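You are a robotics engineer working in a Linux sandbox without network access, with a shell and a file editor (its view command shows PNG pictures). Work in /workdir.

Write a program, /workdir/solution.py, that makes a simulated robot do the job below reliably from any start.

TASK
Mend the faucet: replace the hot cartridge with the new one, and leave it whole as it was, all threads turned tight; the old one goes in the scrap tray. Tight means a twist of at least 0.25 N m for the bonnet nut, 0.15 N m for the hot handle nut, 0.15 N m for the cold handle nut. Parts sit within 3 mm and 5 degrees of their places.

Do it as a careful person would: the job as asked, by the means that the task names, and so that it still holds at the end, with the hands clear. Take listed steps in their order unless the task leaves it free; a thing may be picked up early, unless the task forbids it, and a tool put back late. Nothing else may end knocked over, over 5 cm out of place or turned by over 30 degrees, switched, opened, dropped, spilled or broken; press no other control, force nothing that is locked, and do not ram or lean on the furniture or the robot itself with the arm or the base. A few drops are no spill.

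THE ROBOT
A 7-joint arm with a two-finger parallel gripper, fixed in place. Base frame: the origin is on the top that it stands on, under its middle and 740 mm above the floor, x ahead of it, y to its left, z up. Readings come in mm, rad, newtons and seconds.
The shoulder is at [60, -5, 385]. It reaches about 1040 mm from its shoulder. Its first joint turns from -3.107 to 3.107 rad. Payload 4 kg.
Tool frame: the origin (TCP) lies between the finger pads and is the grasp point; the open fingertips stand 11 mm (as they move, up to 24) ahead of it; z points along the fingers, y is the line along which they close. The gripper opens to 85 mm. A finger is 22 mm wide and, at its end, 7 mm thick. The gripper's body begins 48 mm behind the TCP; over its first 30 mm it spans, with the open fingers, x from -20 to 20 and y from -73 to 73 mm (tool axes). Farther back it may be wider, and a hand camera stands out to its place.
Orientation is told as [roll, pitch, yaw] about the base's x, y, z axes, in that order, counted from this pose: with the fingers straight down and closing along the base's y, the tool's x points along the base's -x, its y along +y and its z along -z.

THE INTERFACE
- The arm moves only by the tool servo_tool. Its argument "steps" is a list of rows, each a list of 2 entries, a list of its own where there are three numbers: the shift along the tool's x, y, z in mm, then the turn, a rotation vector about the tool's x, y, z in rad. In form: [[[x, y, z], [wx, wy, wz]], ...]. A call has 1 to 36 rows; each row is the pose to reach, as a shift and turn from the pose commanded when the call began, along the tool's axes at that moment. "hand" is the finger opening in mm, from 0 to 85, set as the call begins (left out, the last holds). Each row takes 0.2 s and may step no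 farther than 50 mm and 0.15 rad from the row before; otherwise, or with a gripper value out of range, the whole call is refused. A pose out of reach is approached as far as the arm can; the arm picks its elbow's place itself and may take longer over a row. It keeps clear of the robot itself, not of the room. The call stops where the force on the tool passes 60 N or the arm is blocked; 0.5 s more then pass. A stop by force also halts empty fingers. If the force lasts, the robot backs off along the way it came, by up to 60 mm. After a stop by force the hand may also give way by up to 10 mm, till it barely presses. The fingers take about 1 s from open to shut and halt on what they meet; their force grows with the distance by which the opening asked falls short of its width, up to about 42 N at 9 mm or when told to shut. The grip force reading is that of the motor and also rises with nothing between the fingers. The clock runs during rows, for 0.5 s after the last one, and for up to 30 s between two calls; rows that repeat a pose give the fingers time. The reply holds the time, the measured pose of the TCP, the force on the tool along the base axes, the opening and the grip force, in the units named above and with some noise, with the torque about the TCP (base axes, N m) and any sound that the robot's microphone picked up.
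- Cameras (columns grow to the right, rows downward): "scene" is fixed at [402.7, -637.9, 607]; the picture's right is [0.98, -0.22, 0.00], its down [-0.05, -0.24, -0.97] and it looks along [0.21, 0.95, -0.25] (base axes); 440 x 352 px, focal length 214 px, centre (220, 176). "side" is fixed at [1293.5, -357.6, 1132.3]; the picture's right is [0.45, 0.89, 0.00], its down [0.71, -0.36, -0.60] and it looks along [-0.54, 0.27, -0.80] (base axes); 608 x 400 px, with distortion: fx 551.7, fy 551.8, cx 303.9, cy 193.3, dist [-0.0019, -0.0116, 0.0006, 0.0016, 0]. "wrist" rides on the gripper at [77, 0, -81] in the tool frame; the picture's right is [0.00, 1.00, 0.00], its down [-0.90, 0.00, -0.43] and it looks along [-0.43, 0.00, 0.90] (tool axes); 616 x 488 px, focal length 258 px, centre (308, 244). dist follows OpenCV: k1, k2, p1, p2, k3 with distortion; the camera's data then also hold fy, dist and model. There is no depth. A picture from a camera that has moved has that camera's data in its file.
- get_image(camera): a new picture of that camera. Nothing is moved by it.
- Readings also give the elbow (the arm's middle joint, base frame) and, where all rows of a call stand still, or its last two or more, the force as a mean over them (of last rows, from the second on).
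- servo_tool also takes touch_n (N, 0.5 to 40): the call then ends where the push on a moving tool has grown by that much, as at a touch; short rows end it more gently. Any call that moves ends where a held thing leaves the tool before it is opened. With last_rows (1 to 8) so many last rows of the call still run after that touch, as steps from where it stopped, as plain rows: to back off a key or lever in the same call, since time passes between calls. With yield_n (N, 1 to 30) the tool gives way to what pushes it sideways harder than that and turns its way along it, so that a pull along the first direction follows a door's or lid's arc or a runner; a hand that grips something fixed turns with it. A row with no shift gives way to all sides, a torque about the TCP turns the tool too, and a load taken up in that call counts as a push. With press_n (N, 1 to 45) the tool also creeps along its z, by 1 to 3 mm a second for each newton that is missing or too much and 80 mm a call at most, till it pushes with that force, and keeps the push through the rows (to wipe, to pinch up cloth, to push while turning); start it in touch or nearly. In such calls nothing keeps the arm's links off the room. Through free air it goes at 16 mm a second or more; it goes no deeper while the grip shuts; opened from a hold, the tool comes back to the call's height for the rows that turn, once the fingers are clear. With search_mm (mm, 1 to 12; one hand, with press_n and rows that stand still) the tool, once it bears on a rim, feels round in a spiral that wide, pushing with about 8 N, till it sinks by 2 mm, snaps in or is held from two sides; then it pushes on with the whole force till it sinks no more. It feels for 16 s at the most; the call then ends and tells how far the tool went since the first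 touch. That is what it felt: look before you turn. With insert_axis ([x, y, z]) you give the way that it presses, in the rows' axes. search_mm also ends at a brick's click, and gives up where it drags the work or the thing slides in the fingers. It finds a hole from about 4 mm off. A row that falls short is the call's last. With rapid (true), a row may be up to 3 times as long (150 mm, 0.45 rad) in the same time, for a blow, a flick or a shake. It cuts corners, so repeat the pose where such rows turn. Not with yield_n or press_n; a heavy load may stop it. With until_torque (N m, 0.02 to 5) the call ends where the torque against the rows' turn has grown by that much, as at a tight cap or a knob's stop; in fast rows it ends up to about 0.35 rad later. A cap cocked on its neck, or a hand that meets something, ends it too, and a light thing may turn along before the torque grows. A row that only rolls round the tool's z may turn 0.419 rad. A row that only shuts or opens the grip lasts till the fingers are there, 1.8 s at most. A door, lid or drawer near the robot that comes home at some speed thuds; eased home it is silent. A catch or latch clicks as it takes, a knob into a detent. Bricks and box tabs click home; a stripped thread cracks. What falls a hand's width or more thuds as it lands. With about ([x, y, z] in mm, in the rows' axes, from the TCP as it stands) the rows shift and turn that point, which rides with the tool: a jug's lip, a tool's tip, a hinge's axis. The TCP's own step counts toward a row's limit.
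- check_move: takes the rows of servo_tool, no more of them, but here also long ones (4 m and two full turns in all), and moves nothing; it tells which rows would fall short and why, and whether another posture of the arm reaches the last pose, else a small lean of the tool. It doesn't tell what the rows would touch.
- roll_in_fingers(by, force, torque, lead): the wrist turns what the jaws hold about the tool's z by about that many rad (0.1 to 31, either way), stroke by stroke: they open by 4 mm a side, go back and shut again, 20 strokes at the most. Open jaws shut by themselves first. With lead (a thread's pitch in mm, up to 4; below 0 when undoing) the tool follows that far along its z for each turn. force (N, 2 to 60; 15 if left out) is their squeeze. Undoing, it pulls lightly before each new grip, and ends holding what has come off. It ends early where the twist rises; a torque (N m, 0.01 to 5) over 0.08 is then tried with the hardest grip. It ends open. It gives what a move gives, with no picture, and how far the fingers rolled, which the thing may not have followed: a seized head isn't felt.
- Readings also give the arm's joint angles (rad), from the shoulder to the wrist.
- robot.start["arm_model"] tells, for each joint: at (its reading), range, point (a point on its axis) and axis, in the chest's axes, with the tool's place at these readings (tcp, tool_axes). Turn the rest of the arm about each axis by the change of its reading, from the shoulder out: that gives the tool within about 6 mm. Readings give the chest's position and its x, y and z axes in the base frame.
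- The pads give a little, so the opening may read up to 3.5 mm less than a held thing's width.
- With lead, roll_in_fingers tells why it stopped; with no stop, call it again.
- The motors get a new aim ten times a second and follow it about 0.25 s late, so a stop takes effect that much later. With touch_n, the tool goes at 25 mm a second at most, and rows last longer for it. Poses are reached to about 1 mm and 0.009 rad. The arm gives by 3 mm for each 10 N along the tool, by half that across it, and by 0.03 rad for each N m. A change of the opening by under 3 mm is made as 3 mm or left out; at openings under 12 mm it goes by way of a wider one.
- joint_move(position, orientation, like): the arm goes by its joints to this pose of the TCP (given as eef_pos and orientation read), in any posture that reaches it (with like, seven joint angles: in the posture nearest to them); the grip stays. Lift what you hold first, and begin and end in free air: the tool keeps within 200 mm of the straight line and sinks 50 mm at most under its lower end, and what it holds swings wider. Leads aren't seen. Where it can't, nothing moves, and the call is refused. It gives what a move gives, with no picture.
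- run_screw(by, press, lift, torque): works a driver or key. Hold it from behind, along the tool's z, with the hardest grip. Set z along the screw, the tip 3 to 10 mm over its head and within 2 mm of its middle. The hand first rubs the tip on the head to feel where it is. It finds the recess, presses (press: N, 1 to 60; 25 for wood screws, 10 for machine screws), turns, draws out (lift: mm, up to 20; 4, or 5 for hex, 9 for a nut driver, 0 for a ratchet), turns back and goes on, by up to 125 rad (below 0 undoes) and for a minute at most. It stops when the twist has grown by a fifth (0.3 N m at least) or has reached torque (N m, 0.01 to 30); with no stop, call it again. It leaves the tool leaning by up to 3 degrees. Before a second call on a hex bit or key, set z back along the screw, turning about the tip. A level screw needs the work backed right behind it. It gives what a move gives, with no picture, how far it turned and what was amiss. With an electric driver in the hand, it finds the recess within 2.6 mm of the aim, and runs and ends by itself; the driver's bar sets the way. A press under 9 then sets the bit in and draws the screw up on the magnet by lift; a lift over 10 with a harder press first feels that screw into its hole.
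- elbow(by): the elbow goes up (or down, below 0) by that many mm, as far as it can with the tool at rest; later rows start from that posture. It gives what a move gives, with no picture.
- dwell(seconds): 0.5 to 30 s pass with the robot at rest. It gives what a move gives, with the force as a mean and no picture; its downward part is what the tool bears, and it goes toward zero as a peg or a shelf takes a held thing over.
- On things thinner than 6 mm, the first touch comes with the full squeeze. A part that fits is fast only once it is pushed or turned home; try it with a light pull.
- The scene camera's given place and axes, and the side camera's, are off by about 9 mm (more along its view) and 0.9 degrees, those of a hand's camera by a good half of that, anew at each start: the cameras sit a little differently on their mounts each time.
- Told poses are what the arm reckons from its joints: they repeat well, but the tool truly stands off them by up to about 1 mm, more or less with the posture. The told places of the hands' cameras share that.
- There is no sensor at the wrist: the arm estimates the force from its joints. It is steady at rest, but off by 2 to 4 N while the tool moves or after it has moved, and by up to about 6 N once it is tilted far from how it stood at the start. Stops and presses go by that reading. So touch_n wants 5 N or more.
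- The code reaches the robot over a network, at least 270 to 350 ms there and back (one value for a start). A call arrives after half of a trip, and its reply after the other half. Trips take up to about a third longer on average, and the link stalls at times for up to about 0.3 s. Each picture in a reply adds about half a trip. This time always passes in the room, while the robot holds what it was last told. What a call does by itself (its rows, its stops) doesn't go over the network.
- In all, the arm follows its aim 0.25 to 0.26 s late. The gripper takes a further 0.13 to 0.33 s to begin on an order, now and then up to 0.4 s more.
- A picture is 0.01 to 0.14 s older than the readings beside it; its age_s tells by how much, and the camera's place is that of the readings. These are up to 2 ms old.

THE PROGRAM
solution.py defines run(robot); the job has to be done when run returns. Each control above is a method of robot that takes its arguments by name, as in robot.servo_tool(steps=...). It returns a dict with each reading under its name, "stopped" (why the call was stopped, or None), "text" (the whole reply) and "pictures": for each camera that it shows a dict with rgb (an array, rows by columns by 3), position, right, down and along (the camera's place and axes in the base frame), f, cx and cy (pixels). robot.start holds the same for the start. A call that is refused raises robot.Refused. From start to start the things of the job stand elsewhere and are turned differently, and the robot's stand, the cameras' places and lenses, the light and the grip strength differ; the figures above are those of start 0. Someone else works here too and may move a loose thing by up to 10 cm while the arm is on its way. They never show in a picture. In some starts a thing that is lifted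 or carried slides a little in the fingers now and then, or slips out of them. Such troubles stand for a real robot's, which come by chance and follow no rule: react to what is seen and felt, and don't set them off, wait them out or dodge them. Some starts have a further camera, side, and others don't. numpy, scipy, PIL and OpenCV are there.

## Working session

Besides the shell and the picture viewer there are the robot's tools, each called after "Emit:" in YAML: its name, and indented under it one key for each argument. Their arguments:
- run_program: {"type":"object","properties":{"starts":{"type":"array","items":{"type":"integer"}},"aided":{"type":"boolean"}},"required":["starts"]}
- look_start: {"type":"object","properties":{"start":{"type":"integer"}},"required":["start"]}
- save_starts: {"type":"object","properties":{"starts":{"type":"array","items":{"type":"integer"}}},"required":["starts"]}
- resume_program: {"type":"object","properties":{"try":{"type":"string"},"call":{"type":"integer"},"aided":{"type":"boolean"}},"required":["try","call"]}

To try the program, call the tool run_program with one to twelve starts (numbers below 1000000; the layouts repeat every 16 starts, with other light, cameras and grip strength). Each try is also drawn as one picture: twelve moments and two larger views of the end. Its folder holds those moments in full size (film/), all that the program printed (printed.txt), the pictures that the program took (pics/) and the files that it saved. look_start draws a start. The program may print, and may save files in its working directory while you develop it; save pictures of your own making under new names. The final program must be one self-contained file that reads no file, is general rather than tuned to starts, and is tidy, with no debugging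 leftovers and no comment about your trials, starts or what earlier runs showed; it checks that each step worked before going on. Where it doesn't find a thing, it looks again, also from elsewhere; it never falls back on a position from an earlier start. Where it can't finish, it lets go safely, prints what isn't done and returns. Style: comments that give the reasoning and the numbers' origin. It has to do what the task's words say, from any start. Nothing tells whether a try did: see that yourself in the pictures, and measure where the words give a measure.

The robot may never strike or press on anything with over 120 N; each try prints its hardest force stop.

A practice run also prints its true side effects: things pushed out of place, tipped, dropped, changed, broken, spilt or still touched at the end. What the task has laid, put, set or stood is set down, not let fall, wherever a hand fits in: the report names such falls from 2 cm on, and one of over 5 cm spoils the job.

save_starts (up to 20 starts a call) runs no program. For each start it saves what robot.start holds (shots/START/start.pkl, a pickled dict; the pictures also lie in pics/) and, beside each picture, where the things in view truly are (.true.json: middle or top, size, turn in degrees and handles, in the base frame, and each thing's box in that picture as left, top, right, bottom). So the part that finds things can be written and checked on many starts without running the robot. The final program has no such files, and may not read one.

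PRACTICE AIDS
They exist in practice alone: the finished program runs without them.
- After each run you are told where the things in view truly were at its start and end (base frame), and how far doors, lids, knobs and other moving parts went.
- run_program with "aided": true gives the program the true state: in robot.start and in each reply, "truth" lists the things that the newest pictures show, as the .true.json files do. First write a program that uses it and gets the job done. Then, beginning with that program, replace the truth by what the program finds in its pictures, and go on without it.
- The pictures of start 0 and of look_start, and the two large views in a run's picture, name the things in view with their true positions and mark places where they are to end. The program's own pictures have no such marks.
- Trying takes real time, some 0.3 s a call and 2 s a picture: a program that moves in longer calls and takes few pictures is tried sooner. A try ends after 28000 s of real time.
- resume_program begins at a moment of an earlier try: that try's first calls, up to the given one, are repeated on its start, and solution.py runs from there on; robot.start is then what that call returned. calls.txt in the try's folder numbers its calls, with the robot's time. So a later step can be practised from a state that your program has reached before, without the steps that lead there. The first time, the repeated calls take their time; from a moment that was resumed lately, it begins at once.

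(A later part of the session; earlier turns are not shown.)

```bash
cd /workdir && wc -l src/*.py && ls dev runs | head -150
```

```text
   125 src/a_geometry.py
   283 src/b_arm.py
   306 src/c_world.py
   444 src/d_vision.py
   983 src/e_job.py
  2141 total
dev:
base.py
dev.py
ed.py
falls.py
final_v1.py
final_v2.py
final_v3.py
final_v4.py
final_v5.py
geo.py
lib.py
log.py
mc.py
mc2.py
mk.sh
mkstate.py
mont.py
near.py
py
rounds.py
sheet.py
src_stick
src_v3
src_v4
src_v5
src_v6
src_v7_is_v4
src_v8_is_v5
state105.py
state5006.py
state6022.py
state_059_start6017.py
sub.py
t0.py
t1.py
t10.py
t11.py
t12.py
t13.py
t14.py
t15.py
t2.py
t3.py
t4.py
t5.py
t6.py
t7.py
t8.py
t9.py
tail.py
truth.py
under.py

runs:
002_start1
003_start0
004_start0
005_start0
006_start0
007_start0
008_start0
009_start0
010_start0
011_start0
012_start0
013_start0
014_start0
015_start0
015_start10
015_start4
015_start7
016_start1
016_start11
016_start13
016_start15
016_start3
016_start4
016_start5
016_start6
016_start8
016_start9
017_start0
017_start9
018_start1
018_start10
018_start11
018_start2
018_start4
018_start9
019_start1
020_start3
020_start5
021_start0
021_start6
021_start7
022_start10
022_start11
022_start4
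022_start9
023_start4
024_start4
025_start11
025_start4
026_start20
026_start36
026_start4
027_start4
028_start13
028_start20
028_start4
029_start12
029_start2
030_start48
030_start49
030_start51
030_start53
030_start54
030_start55
030_start56
030_start62
030_start63
031_start0
031_start12
032_start0
033_start0
033_start12
034_start50
034_start52
034_start57
034_start58
034_start59
034_start60
034_start61
034_start64
034_start65
035_start4
035_start9
036_start100
036_start101
036_start102
036_start103
036_start104
036_start105
036_start106
036_start107
037_start105
037_start107
038_start107
039_start107
```

```bash
cd /workdir && cat src/a_geometry.py src/b_arm.py
```

```text
"""Replaces the hot cartridge of a two-handle faucet.

The hot side comes apart from the top (handle nut, cross handle, trim bell, bonnet nut), the parts wait
on the table, the old cartridge goes into the scrap tray, and the stack is rebuilt round the new one.

Everything is found with the wrist camera, whose mount is calibrated on the faucet's two index discs.
A part is recognised by laying the outline of its model over the edges in the pictures. Grips and ways
are planned against plain solids that stand for the things. Each step checks its result; after a mishap
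the part is sought again, set upright if it has fallen over, and the step starts anew.

Lengths are in mm, angles in rad, forces in N, all in the base frame unless a name says otherwise.
"""
from collections import namedtuple
from contextlib import suppress
from dataclasses import dataclass, field, replace
from functools import cached_property, lru_cache
from itertools import chain, islice, product

import cv2
import numpy as np
from scipy import ndimage, optimize
from scipy.spatial.transform import Rotation

UP = np.array([0.0, 0.0, 1.0])
TURN = 2 * np.pi


class Failure(Exception):
    """A step that could not be completed."""


class Mishap(Failure):
    """A grip that missed or was lost, or a thing that was not where it had been: worth another try."""


# ---------------------------------------------------------------------------------------- geometry


def vec(*values):
    return np.array(values, float)


def unit(v):
    return v / np.linalg.norm(v, axis=-1, keepdims=True)


def wrap(angle):
    return (angle + np.pi) % TURN - np.pi


def rot(rotvec):
    return Rotation.from_rotvec(rotvec).as_matrix()


def rotvec(R):
    return Rotation.from_matrix(R).as_rotvec()


def swing(a, b):
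    """Rotation vector of the shortest turn from direction a to direction b."""
    axis = np.cross(a, b)
    sine = np.linalg.norm(axis)
    if sine < 1e-9:
        return np.zeros(3) if a @ b > 0 else np.pi * unit(np.cross(a, [0.6, 0.8, 0.1]))
    return axis / sine * np.arctan2(sine, a @ b)


class Pose(namedtuple("Pose", "p R")):
    """A frame: its origin p, and its axes as the columns of R."""

    def __matmul__(self, other):
        return Pose(self.p + self.R @ other.p, self.R @ other.R)

    def inverse(self):
        return Pose(-self.R.T @ self.p, self.R.T)

    def out(self, points):
        """Points given in this frame, told in its parent frame."""
        return np.asarray(points, float) @ self.R.T + self.p

    def into(self, points):
        return (np.asarray(points, float) - self.p) @ self.R

    def raised(self, height):
        return Pose(self.p + height * UP, self.R)

    def shifted(self, shift):
        return Pose(self.p + shift, self.R)

    def backed(self, distance):
        """This frame, drawn back along its own z axis."""
        return Pose(self.p - distance * self.axis, self.R)

    def spun(self, angle, about):
        """This frame, turned about the upright line through a point."""
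        R = rot(angle * UP)
        return Pose(about + R @ (self.p - about), R @ self.R)

    @property
    def axis(self):
        return self.R[:, 2]

    @property
    def tilt(self):
        return np.arccos(np.clip(self.R[2, 2], -1, 1))

    @property
    def yaw(self):
        return np.arctan2(self.R[1, 0], self.R[0, 0])


def upright(p, yaw=0.0):
    """A frame with its z axis straight up."""
    return Pose(np.array(p, float), rot(yaw * UP))


ORIGIN = upright([0, 0, 0])


def ring(radius, count, height=0.0):
    """Points evenly spread over a level circle round the z axis."""
    angles = np.arange(count) * TURN / count
    return np.column_stack([radius * np.cos(angles), radius * np.sin(angles), np.full(count, height)])


# --------------------------------------------------------------------------------------------- arm

# The tool's axes at orientation zero, and the wrist camera's place in the tool frame, as the robot's data tell.
FINGERS_DOWN = np.diag([-1.0, 1.0, -1.0])
CAMERA = vec(77, 0, -81)
# From arm_model: the shoulder, the wrist centre's distance behind the TCP, and how near and far the
# elbow's range lets that centre be (243 and 735), less a margin.
SHOULDER = vec(60, 0, 385)
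WRIST_BACK = 309.5
REACH = (246.0, 720.0)
# The links' lengths, and the elbow with the upper arm upright. A wrist that is nearer to that point than the
# forearm is long would lean the upper arm backward, toward the post and the shelves behind the robot.
UPPER_ARM, FOREARM = 420.0, 314.0
ELBOW_UP = SHOULDER + UPPER_ARM * UP
# The last joint ends at 3.05; well before that the arm helps it by swinging its elbow far out.
ROLL_LIMIT = 2.5


def tool_axes(yaw, pitch=0.0):
    """Fingers down, then leaned about their closing line: a positive pitch raises the camera."""
    return rot(yaw * UP) @ FINGERS_DOWN @ rot([0, pitch, 0])


def wrist_of(pose):
    return pose.p - WRIST_BACK * pose.axis


def bearing(point):
    """The point's direction from the shoulder, seen from above."""
    return np.arctan2(point[1] - SHOULDER[1], point[0] - SHOULDER[0])


def lean_and_roll(pose):
    """The tool's lean from straight down, and the last joint's angle with the elbow straight up."""
    lean = swing(-UP, pose.axis)
    level = rot(-lean) @ pose.R @ FINGERS_DOWN
    return lean, wrap(np.arctan2(level[1, 0], level[0, 0]) - bearing(wrist_of(pose)) + np.pi)


def shortfall(pose):
    """The shift that brings the wrist to where the arm can have it."""
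    wrist = wrist_of(pose)
    outward = unit((wrist - SHOULDER) * [1, 1, 0])
    nearest = np.sqrt(max(FOREARM ** 2 - (wrist - ELBOW_UP)[2] ** 2, 0))
    offset = wrist - SHOULDER + outward * max(nearest - (wrist - SHOULDER) @ outward, 0)
    return SHOULDER + unit(offset) * np.clip(np.linalg.norm(offset), *REACH) - wrist


def elbow_of(pose, aside=0.0):
    """Where the elbow is when it has swung aside from its highest place by this angle."""
    offset = wrist_of(pose) - SHOULDER
    distance = np.linalg.norm(offset)
    rise = np.arccos(np.clip((distance ** 2 + UPPER_ARM ** 2 - FOREARM ** 2) / (2 * distance * UPPER_ARM), -1, 1))
    return SHOULDER + UPPER_ARM * rot(aside * unit(offset)) @ rot(rise * unit(np.cross(offset, UP))) @ unit(offset)


def in_reach(pose):
    """The wrist bends by 2.04 at most. A lean turns the fifth joint, which uses up roll of the seventh."""
    lean, roll = lean_and_roll(pose)
    return (np.linalg.norm(shortfall(pose)) < 1 and pose.axis @ unit(wrist_of(pose) - elbow_of(pose)) > np.cos(1.9)
            and abs(roll) <= ROLL_LIMIT - max(np.linalg.norm(lean) - 0.15, 0))


def stretch(points):
    """The level distance of points from the shoulder."""
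    return np.linalg.norm((points - SHOULDER)[..., :2], axis=-1)


def pulled_into_reach(pose):
    return Pose(pose.p + shortfall(pose), pose.R)


def leaned_into_reach(pose):
    """Makes up for the last 10 mm of reach by leaning the tool about its fingertips; the pads take that."""
    shift = shortfall(pose)
    shift *= 10 / max(np.linalg.norm(shift), 10)
    tips, R = pose.out([0, 0, 20]), rot(np.cross(shift, pose.axis) / WRIST_BACK) @ pose.R
    return Pose(tips - 20 * R[:, 2], R)


def tip_lead(opening):
    """How far the fingertips stand ahead of the TCP: 11 when open, 24 when shut, on links 57 long."""
    return 24.0 - 54.0 * (1 - np.sqrt(1 - (opening / 114.3 - 0.094) ** 2))


def straight(a, b, step):
    """Rows on the straight way from a to b. They turn by 0.12 rad at most, of the 0.15 that a row may."""
    turn = rotvec(a.R.T @ b.R)
    count = int(max(np.linalg.norm(b.p - a.p) / step, np.linalg.norm(turn) / 0.12)) + 1
    return [Pose(a.p + (b.p - a.p) * s, a.R @ rot(turn * s)) for s in np.arange(1, count + 1) / count]


def sweep(a, b, step, roll_a=None):
    """Rows from a to b that swing the wrist round the shoulder and keep the last joint in its range."""
    def coordinates(pose):
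        lean, roll = lean_and_roll(pose)
        wrist = wrist_of(pose)
        return np.r_[stretch(wrist), bearing(wrist), pose.p[2], roll, lean]

    def pose_at(c):
        R = rot(c[4:]) @ tool_axes(c[3] + c[1] - np.pi)
        p = SHOULDER + c[0] * vec(np.cos(c[1]), np.sin(c[1]), 0) + WRIST_BACK * R[:, 2]
        return pulled_into_reach(Pose(vec(p[0], p[1], c[2]), R))

    start, end = coordinates(a), coordinates(b)
    if roll_a is not None:
        start[3] = roll_a
    change = end - start
    angle = abs(change[3] + change[1]) + np.linalg.norm(change[4:])
    count = int(max(1.2 * np.linalg.norm(b.p - a.p) / step, angle / 0.12)) + 1
    return [pose_at(start + change * k / count) for k in range(1, count)] + [b]


class Arm:
    """Absolute moves on top of servo_tool, whose rows count from the pose last commanded."""

    def __init__(self, robot):
        self.robot = robot
        self.reply = robot.start
        self.aim = self.pose        # the pose last commanded
        self.load = None            # the part that the fingers are meant to hold
        self.fell_short = False     # whether the present posture has failed to reach a pose
        self.shelf = None           # the solid that the elbow has to keep off

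    @property
    def pose(self):
        """The tool's pose as last read."""
        R = Rotation.from_euler("xyz", self.reply["orientation"]).as_matrix() @ FINGERS_DOWN
        return Pose(np.array(self.reply["eef_pos"], float), R)

    @property
    def roll(self):
        """The tool's roll as lean_and_roll reckons it, but on the turn that the last joint is really on."""
        joint = self.reply["joint angles"][6]
        return joint + wrap(lean_and_roll(self.aim)[1] - joint)

    @property
    def opening(self):
        return self.reply["opening"]

    @property
    def holds(self):
        """Whether the fingers still have their load. When it is gone they shut, or close on the valve's stem."""
        return self.load is not None and self.opening > self.load.least_opening

    @property
    def contorted(self):
        """A lean past the forearm's line can leave the wrist folded the other way, its roll half a turn off."""
        fifth, sixth = self.reply["joint angles"][4:6]
        return self.fell_short or abs(wrap(fifth)) > 2 or (sixth < -0.4 and self.aim.axis[2] < -0.95)

    def servo(self, rows, end, **options):
        """One call that ends on the pose end; True if it got there."""
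        self.reply = self.robot.servo_tool(steps=[[list(map(float, v)) for v in row] for row in rows], **options)
        done = not self.reply["stopped"] and "out of reach" not in self.reply["text"]
        self.aim = end if done else self.pose
        if self.load and (not self.holds or "left the tool" in self.reply["text"]):
            raise Mishap("it slipped out of the fingers")
        return done

    def follow(self, poses, **options):
        """Runs the poses as rows and comes to rest on the last; False if it was stopped on the way."""
        poses = [row for a, b in zip([self.aim] + poses, poses) for row in straight(a, b, 45)]
        while poses:
            steps = [self.aim.inverse() @ pose for pose in poses[:22]]
            rows = [(step.p, rotvec(step.R)) for step in steps]
            # Toward half a turn, the rotation vectors of two rows may draw farther apart than is allowed.
            gaps = np.linalg.norm(np.diff([turn for _, turn in rows], axis=0), axis=1)
            count = 1 + np.argmax(np.r_[gaps > 0.145, True])
            end, poses = poses[count - 1], poses[count:]
            if not self.servo(rows[:count] + rows[-1:] * (not poses), end, **options):
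                return False
        return True

    def can_follow(self, poses):
        """Asks the arm, as the way that its wrist folds in a steep lean depends on how it got there."""
        picks = np.unique(np.linspace(0, len(poses) - 1, 36).astype(int))
        steps = [self.aim.inverse() @ poses[index] for index in picks]
        with suppress(self.robot.Refused):
            reply = self.robot.check_move(steps=[[step.p.tolist(), rotvec(step.R).tolist()] for step in steps])
            return "fall short" not in reply["text"]
        return False

    def trust_reading(self, share):
        """In free air a miss is partly joint friction, partly a wrong idea of the commanded pose.

        Friction leaves about 1 mm and 0.009 rad, so a miss of nearly three times that is all of the second kind.
        """
        miss = self.aim.inverse() @ self.pose
        turn = rotvec(miss.R)
        if np.linalg.norm(miss.p) > 2.5 or np.linalg.norm(turn) > 0.025:
            share = 1.0
        self.aim = self.aim @ Pose(miss.p * share, rot(turn * share))

    def glide(self, poses):
        """A move through free air. If something stops it, it goes back by three rows."""
        way = [self.aim] + poses
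        # The elbow swings aside by itself as the wrist rolls, so near the shelf it is watched every few rows.
        watched = self.shelf is not None and self.shelf.distance(SHOULDER) < UPPER_ARM + 60
        count = 5 if watched else len(poses)
        for first in range(0, len(poses), count):
            if watched:
                self.mind_elbow()
            if not self.follow(poses[first:first + count]):
                why, self.fell_short = self.reply["stopped"] or "out of reach", not self.reply["stopped"]
                reached = np.argmin([np.linalg.norm(pose.out(CAMERA) - self.pose.out(CAMERA)) for pose in way])
                self.follow(straight(self.aim, way[max(reached - 3, 0)], 10))
                raise Mishap("the arm was stopped in free air: " + why)
        self.trust_reading(0.3)

    def mind_elbow(self):
        """Raises the elbow again if it has swung toward the shelf, to within a link's thickness of touching."""
        if self.shelf.distance(self.reply["elbow"]) < min(self.shelf.distance(elbow_of(self.aim)) - 20, 180):
            self.reply = self.robot.elbow(by=300)

    def line(self, goal, step=30.0):
        self.glide(straight(self.aim, goal, step))

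    def settle(self, goal):
        """Goes to the goal, and again if the joints' friction left it over 0.9 mm or 0.009 rad away."""
        for _ in range(3):
            self.line(goal)
            miss = goal.inverse() @ self.pose
            if max(np.linalg.norm(miss.p), 100 * np.linalg.norm(rotvec(miss.R))) <= 0.9:
                break

    def stroke(self, angle, lead=0.0):
        """Rolls the tool about its z (clockwise from above), advancing by the lead for each turn."""
        # A row that only rolls may turn by 0.419 rad.
        count = int(abs(angle) / 0.4) + 1
        rows = [(vec(0, 0, lead * a / TURN), vec(0, 0, a)) for a in angle * np.arange(1, count + 1) / count]
        if not self.servo(rows, self.aim @ Pose(rows[-1][0], rot(rows[-1][1]))):
            raise Mishap("the wrist was stopped in a turn")

    def twist(self, angle, torque, lead):
        """Turns a nut on by the angle at most, and opens; True if it stood the torque."""
        self.reply = self.robot.roll_in_fingers(by=angle, force=40, torque=torque, lead=lead)
        self.aim = self.pose
        return "rose to the torque" in (self.reply["stopped"] or "")

    def feel(self, goal, force=6.0, step=2.0):
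        """Goes slowly toward the goal; True if a touch ended the move. The force reading wanders by 4 N."""
        return not self.follow(straight(self.aim, goal, step), touch_n=force)

    def shove(self, height, force):
        """Works the tool straight up or down by the height; False if that takes more than the force.

        Under load the arm gives sideways too, which would cock a part in its bore. So each short step is
        aimed anew from the reading, and at the end the load is let off.
        """
        start, way, done = self.aim, np.sign(height), False
        for _ in range(16):
            gone = self.pose.p[2] - start.p[2]
            done = (height - gone) * way < 1
            if done or -way * self.reply["contact_force"][2] > force:
                break
            self.follow([self.aim @ self.pose.inverse() @ leaned_into_reach(start.raised(gone + 4 * way))])
        self.follow(straight(self.aim, self.pose, 5))
        return done

    def find_hole(self):
        """Feels round for 3 mm under a light push."""
        self.follow([self.aim] * 14, press_n=8, search_mm=3)
        self.aim = self.pose

    def unfold(self, toward):
        """Goes high up, then by the joints into the plain posture: elbow up, fingers down, facing the point."""
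        self.follow([pulled_into_reach(pose) for pose in straight(self.aim, self.aim.raised(420 - self.aim.p[2]), 25)])
        angle, self.fell_short = float(bearing(toward)), False
        position = SHOULDER + vec(450 * np.cos(angle), 450 * np.sin(angle), 35)
        with suppress(self.robot.Refused):
            self.reply = self.robot.joint_move(position=position.tolist(), orientation=[0, 0, wrap(angle + np.pi)],
                                               like=[angle, 0.3, 0, 1.5, 0, 1.3, 0])
        self.aim = self.pose

    def grip(self, opening):
        self.servo([(np.zeros(3), np.zeros(3))], self.aim, hand=float(opening))

    def wait(self, seconds):
        self.reply = self.robot.dwell(seconds=seconds)

    def picture(self):
        return self.robot.get_image(camera="wrist")["pictures"]["wrist"]
```

```bash
cd /workdir && cat src/c_world.py
```

```text
# ------------------------------------------------------------------------------------------ things

# The faucet's frame stands on the table under the hot valve; x points to the cold one, y away from
# the spout. The sizes of the faucet, its parts, the tray and the leaflet are measured on the things.
VALVE_SPACING = 202.0
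DISC_HEIGHT = 142.0
DISC_RADIUS = 8.2
HOT_DISC, COLD_DISC = vec(0, 0, DISC_HEIGHT), vec(VALVE_SPACING, 0, DISC_HEIGHT)
BORE_TOP, STEM_TOP = 78.0, 135.0
TRAY_HALF, TRAY_FLOOR, TRAY_RIM = vec(75, 60), 4.0, 28.0
LEAFLET_HALF, LEAFLET_TOP, LEAFLET_DEPTH = 210.0, vec(0, 150, 263), 190.0


@dataclass(frozen=True, eq=False)
class Part:
    """A part of the hot valve, turned round its z axis. Its frame is at the middle of its foot."""
    name: str
    seat: float          # height of the foot in the whole faucet
    profile: tuple       # (radius, height) of its edges, from the rim of the lower hole to that of the upper
    paints: tuple        # (colour, radius, height) of rings on its coloured faces
    tips: float          # height of the fingertips over the foot when it is gripped from above,
    width: float         # and the opening then
    waist: float         # height of the middle of its widest stretch, where it is gripped when it has fallen
    rests: tuple         # the tilts, in degrees, of the faces that it can rest on
    spoke: tuple = ()    # profile of the four spokes, if it has any
    flutes: int = 0      # how many lines along its side stand for its flutes or its streaks of light
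    lead: float = 0.0    # pitch of the thread
    tight: float = 0.0   # the task's twist for it, N m

    @property
    def height(self):
        return self.profile[-1][1]

    @property
    def middle(self):
        return self.height / 2 * UP

    @property
    def radius(self):
        return self.spoke[-1][1] if self.spoke else max(radius for radius, _ in self.profile)

    @property
    def least_opening(self):
        """Fingers that close farther than this cannot have it, however it has turned. The pads give by 3.5 mm."""
        return max(min(self.height, 2 * self.profile[-2][0]) - 4, 3)

    @property
    def size(self):
        """How far it reaches from its middle."""
        return max(self.radius, self.height / 2)

    @cached_property
    def pieces(self):
        """The turned bodies that it is made of: (frame, profile)."""
        ways = ring(1, 4) if self.spoke else []
        return [(ORIGIN, np.array(self.profile))] + [
            (Pose(self.middle, rot(swing(UP, way))), np.array(self.spoke)) for way in ways]

    @cached_property
    def points(self):
        """Points on all its rims."""
        return np.vstack([frame.out(ring(radius, 16, z)) for frame, profile in self.pieces for radius, z in profile])

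    def contains(self, points):
        """Which points lie inside it, by more than the few tenths that keep its own edges outside."""
        inside = False
        for frame, profile in self.pieces:
            x, y, z = np.moveaxis(frame.into(points), -1, 0)
            radius = np.interp(z, profile[:, 1], profile[:, 0]) - 0.4
            inside |= (np.hypot(x, y) < radius) & (z > profile[0, 1] + 0.3) & (z < profile[-1, 1] - 0.3)
        return inside

    def solids(self, place):
        """Cylinders that enclose it at this place."""
        steps = [((self.radius, 0), (0, self.height))] if self.spoke else zip(self.profile, self.profile[1:])
        return [post(place, 0, 0, max(r0, r1), z0, z1) for (r0, z0), (r1, z1) in steps if z1 > z0]

    def resting(self, attitude, spot):
        """Its place in this attitude, with its middle over the spot and its lowest point level with it."""
        return Pose(spot - attitude @ self.middle * [1, 1, 0] - (self.points @ attitude[2]).min() * UP, attitude)

    @cached_property
    def attitudes(self):
        """The ways that it can come to rest, upright first, so finely stepped that its ends move by 6 mm."""
        yaws = np.arange(0, TURN / 4 if self.spoke else TURN, 6 / self.size)
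        return [rot(yaw * UP) @ rot([0, np.radians(tilt), 0])
                for tilt in self.rests for yaw in (yaws if self.spoke or tilt % 180 else [0])]


NUT = Part("handle nut", 128, ((3.1, 0), (11.8, 0), (12.1, 11.3), (9, 14), (DISC_RADIUS, 14)),
           (("scarlet", 7.6, 14), ("scarlet", 6, 14), ("grey", 7.5, 0)),
           tips=2.5, width=25, waist=7, rests=(0, 90, 180), flutes=16, lead=0.8, tight=0.15)
HANDLE = Part("cross handle", 114, ((5, 0), (9.8, 0), (9.8, 14), (4.1, 14)), (),
              tips=2.8, width=31, waist=7, rests=(0,), spoke=((3.7, 10), (3.7, 21), (5, 23), (5, 27), (3, 30)))
BELL = Part("trim bell", 55, ((19.8, 0), (24, 0), (23.2, 39.5), (11.2, 52), (10.5, 55), (7.1, 55)),
            (("black", 8, 0), ("black", 15, 0)),
            tips=23, width=48, waist=22, rests=(0, 91, 134, 180), flutes=6)
BONNET = Part("bonnet nut", 64, ((15.5, 0), (19, 0), (19, 24.5), (17, 29), (6.9, 29)),
              (("brass", 17, 0), ("brass", 19, 8), ("brass", 19, 20), ("brass", 12, 29)),
              tips=14, width=38.5, waist=13, rests=(0, 90, 180), flutes=10, lead=1.5, tight=0.25)
NEW = Part("new cartridge", 56,
           ((11, 0), (11, 18), (11, 26.5), (11, 33), (6.1, 33), (6.1, 57), (3.8, 57), (3.8, 69), (2.5, 69),
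            (2.5, 78.5)),
           (("white", 11, 12), ("scarlet", 11, 21), ("scarlet", 11, 23.5), ("white", 8.6, 33), ("brass", 6.1, 41),
            ("brass", 6.1, 50), ("brass", 3.8, 63)),
           tips=38, width=12.8, waist=22, rests=(0, 90))
# The old cartridge has the same shape, but is green with verdigris.
OLD = replace(NEW, name="old cartridge", paints=(("green", 11, 30), ("green", 6.1, 45), ("green", 3.8, 63)))
COVERS = (NUT, HANDLE, BELL, BONNET)


class Solid(namedtuple("Solid", "pose half radius height")):
    """A prism that stands on its pose. Its base is a rectangle of these half sides, grown by the radius."""

    @property
    def top(self):
        return self.pose.p[2] + self.height

    def points(self, margin):
        """Points whose hull is the prism, widened by the margin."""
        xs, ys = np.outer(self.half, np.linspace(-1, 1, 5))
        core = np.array(list(product(xs, ys, np.linspace(0, self.height, 4))))
        return self.pose.out(core[:, None] + ring(self.radius + margin, 12)).reshape(-1, 3)

    def distance(self, points):
        """How far the points are from it; below zero inside."""
        local = self.pose.into(points)
        beside = abs(local[..., :2]) - self.half
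        flat = np.linalg.norm(np.maximum(beside, 0), axis=-1) + np.minimum(beside.max(axis=-1), 0) - self.radius
        tall = abs(local[..., 2] - self.height / 2) - self.height / 2
        return np.hypot(np.maximum(flat, 0), np.maximum(tall, 0)) + np.minimum(np.maximum(flat, tall), 0)


def post(frame, x, y, radius, foot, top):
    """A cylinder along the frame's z axis."""
    return Solid(frame @ upright([x, y, foot]), np.zeros(2), radius, top - foot)


def block(frame, xs, ys, zs):
    """A box over these ranges of the frame."""
    corner = upright([np.mean(xs), np.mean(ys), zs[0]])
    return Solid(frame @ corner, vec(xs[1] - xs[0], ys[1] - ys[0]) / 2, 0.0, zs[1] - zs[0])


TABLE = block(ORIGIN, (-2000, 2000), (-2000, 2000), (-40, 0))
ROBOT_STAND = [post(ORIGIN, 0, 0, 114, 0, 13),                         # its flange,
               post(ORIGIN, 0, 0, 86, 13, 66),                         # column,
               block(ORIGIN, (-105, 123), (-132, 217), (65, 102)),     # and plate,
               post(ORIGIN, 0, 0, 65, 102, 300),                       # the arm's first link,
               post(ORIGIN, -60, 172, 35, 102, 900)]                   # and the camera post
# The stand with 40 mm or more on the table's side: no place to park a part, as it could roll under the plate.
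STAND_ZONE = block(ORIGIN, (-150, 165), (-150, 270), (0, 105))


def deck_board(faucet):
    return block(faucet, (-48, 250), (-50, 50), (34, 53))


def deck_solids(faucet):
    """The board and its two legs."""
    return [deck_board(faucet)] + [block(faucet, xs, (-50, 50), (0, 35)) for xs in ((-48, -24), (226, 250))]


def faucet_solids(faucet):
    """All of the faucet that stays in place."""
    middle = VALVE_SPACING / 2
    return [*deck_solids(faucet),
            block(faucet, (-78, -48), (-20, 20), (0, 6)),              # the tabs that bolt the deck down
            block(faucet, (250, 280), (-20, 20), (0, 6)),
            block(faucet, (-10, 212), (-7, 7), (0, 35)),               # the pipe under the deck
            post(faucet, 0, 0, 26, 35, 55),                            # the hot valve's body
            post(faucet, 0, 0, 18, 55, 76),
            post(faucet, VALVE_SPACING, 0, 30, 35, DISC_HEIGHT),       # the cold valve
            post(faucet, middle, 0, 26, 35, 64),                       # the spout's foot, riser, run and outlet
            post(faucet, middle, 0, 14, 64, 150),
            Solid(faucet @ upright([middle, -50, 128]), vec(0, 47), 11, 34),
            post(faucet, middle, -97, 13, 94, 150)]


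def wall_shelf(faucet):
    """The shelves on the wall behind the faucet; they hang at the elbow's height."""
    return block(faucet, (-2000, 2000), (385, 600), (760, 1200))


def tray_floor(tray):
    return block(tray, *np.outer(TRAY_HALF, [-1, 1]), (0, TRAY_FLOOR))


def tray_solids(tray):
    """The tray's four walls."""
    (x, y), wall = TRAY_HALF, 6
    sides = [((-x, -x + wall), (-y, y)), ((x - wall, x), (-y, y)), ((-x, x), (-y, -y + wall)), ((-x, x), (y - wall, y))]
    return [block(tray, xs, ys, (0, TRAY_RIM)) for xs, ys in sides]


def leaflet_solids(leaflet):
    """The flat base, the sheet that leans over it, and the room between its struts. The frame is on the fold."""
    span = (-LEAFLET_HALF, LEAFLET_HALF)
    sheet = leaflet @ Pose(np.zeros(3), rot(swing(UP, unit(LEAFLET_TOP))))
    return [block(leaflet, span, (0, LEAFLET_DEPTH), (-1, 0)),
            block(sheet, span, (-3, 7), (0, np.linalg.norm(LEAFLET_TOP))),
            block(sheet, (-128, 128), (0, 155), (0, 210))]


# A finger is 22 wide.
PAD_HALF = 11.0
# A part that is tilted by less than this stands; one that is within this of half a turn stands on its head.
STANDING = 0.25


def on_end(place):
    return not STANDING < place.tilt < np.pi - STANDING


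def hand_boxes(opening):
    """Boxes (x, y and z ranges in the tool frame) round the fingers, the palm, the cameras and the wrist."""
    y, z = opening / 2, tip_lead(opening)
    finger = [((-PAD_HALF, PAD_HALF), (y, y + 8), (z - 10, z)),
              ((-PAD_HALF, PAD_HALF), (y, y + 14), (z - 30, z - 10)),
              ((-14, 14), (y, y + 20), (z - 42, z - 30)),
              ((-20, 20), (y - 3, y + 32), (z - 70, z - 42)),
              ((-20, 20), (20, max(y + 32, 66)), (-95, -55))]
    return (finger + [(xs, (-ys[1], -ys[0]), zs) for xs, ys, zs in finger]
            + [((-38, 38), (-43, 43), (-130, -58)), ((60, 112), (-22, 22), (-118, -68)),
               ((-58, 89), (-48, 48), (-175, -122)), ((-48, 48), (-48, 48), (-330, -175))])


@lru_cache
def hand_points(opening):
    """Points on those boxes: 7 mm apart on the pads, and coarser with the distance from the TCP."""
    clouds = []
    for box in hand_boxes(opening):
        spacing = 7 + 0.12 * max(-box[2][1], 0)
        axes = [np.linspace(low, high, int((high - low) / spacing) + 2) for low, high in box]
        grid = np.stack(np.meshgrid(*axes), axis=-1)
        surface = np.ones(grid.shape[:3], bool)
        surface[1:-1, 1:-1, 1:-1] = False
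        clouds.append(grid[surface])
    return np.vstack(clouds)


def clearance(solids, poses, points):
    """The least distance to any solid of points that ride on these poses, or 40 if there is more room than that."""
    cloud, least = np.vstack([pose.out(points) for pose in poses]), 40.0
    for solid in solids:
        # Only the points near the sphere round a solid can matter.
        reach = np.hypot(np.hypot(*solid.half) + solid.radius, solid.height / 2) + max(least, 0)
        offsets = cloud - solid.pose.out(solid.height / 2 * UP)
        least = solid.distance(cloud[np.einsum("ij,ij->i", offsets, offsets) < reach ** 2]).min(initial=least)
    return least


class Grip(namedtuple("Grip", "part held width spare", defaults=[12])):
    """How the pads have a part: its frame in the tool's, the opening then, and each finger's play on the way."""

    @property
    def opening(self):
        return round(self.width + 2 * self.spare)

    @property
    def body(self):
        """The part's points in the tool frame."""
        return self.held.out(self.part.points)

    @property
    def way_in(self):
        """From this far back the fingertips are 12 mm short of the part."""
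        return tip_lead(self.width) - self.body[:, 2].min() + 12


def grip_on(part, place, R, aside=0.0, higher=0.0, next_up=UP):
    """The tool's pose with the axes R on a part, and the grip.

    The pads reach 6 mm past the grip's point on the part's axis, or sit aside or higher by so much. The
    fingertips' corners stay off what the part rests on now, and off what it will rest on once the direction
    next_up has been turned upward.
    """
    by_spokes = part.spoke and abs(R[:, 1] @ place.R[:, :2]).max() > 0.9
    standing = place.tilt < STANDING and not by_spokes
    if standing:
        gap = part.tips + higher
        point, width = gap + 6, part.width if higher >= 0 else 2 * part.radius
    elif abs(R[:, 1] @ place.axis) > 0.9:
        point, width, gap = part.height / 2, part.height, 2.5
    else:
        point, width, gap = part.waist, max(2 * part.radius, part.width), 2.5
    point, body = place.out(point * UP), place.out(part.points)

    def fingertips(offset):
        """The point between the fingertips, this far to one side of the grip's point."""
        tips = point - R @ [offset, 0, -6]
        for up in (UP, next_up):
            tips += up * max((body @ up).min() + gap + PAD_HALF * abs(R[:, 0] @ up) - tips @ up, 0)
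        return tips

    def inset(tips):
        """How far inside the pads' border the grip's point lies."""
        x, _, z = (tips - point) @ R
        return round(min(z, PAD_HALF - abs(x)), 1)

    # Leaning pads come lowest with one corner, so that is where they get most of a low part.
    tips = max((fingertips(aside + shift) for shift in ((0,) if standing else (0, 3, -3, 6, -6))), key=inset)
    pose = leaned_into_reach(Pose(tips - tip_lead(width) * R[:, 2], R))
    return pose, Grip(part, pose.inverse() @ place, width)
```

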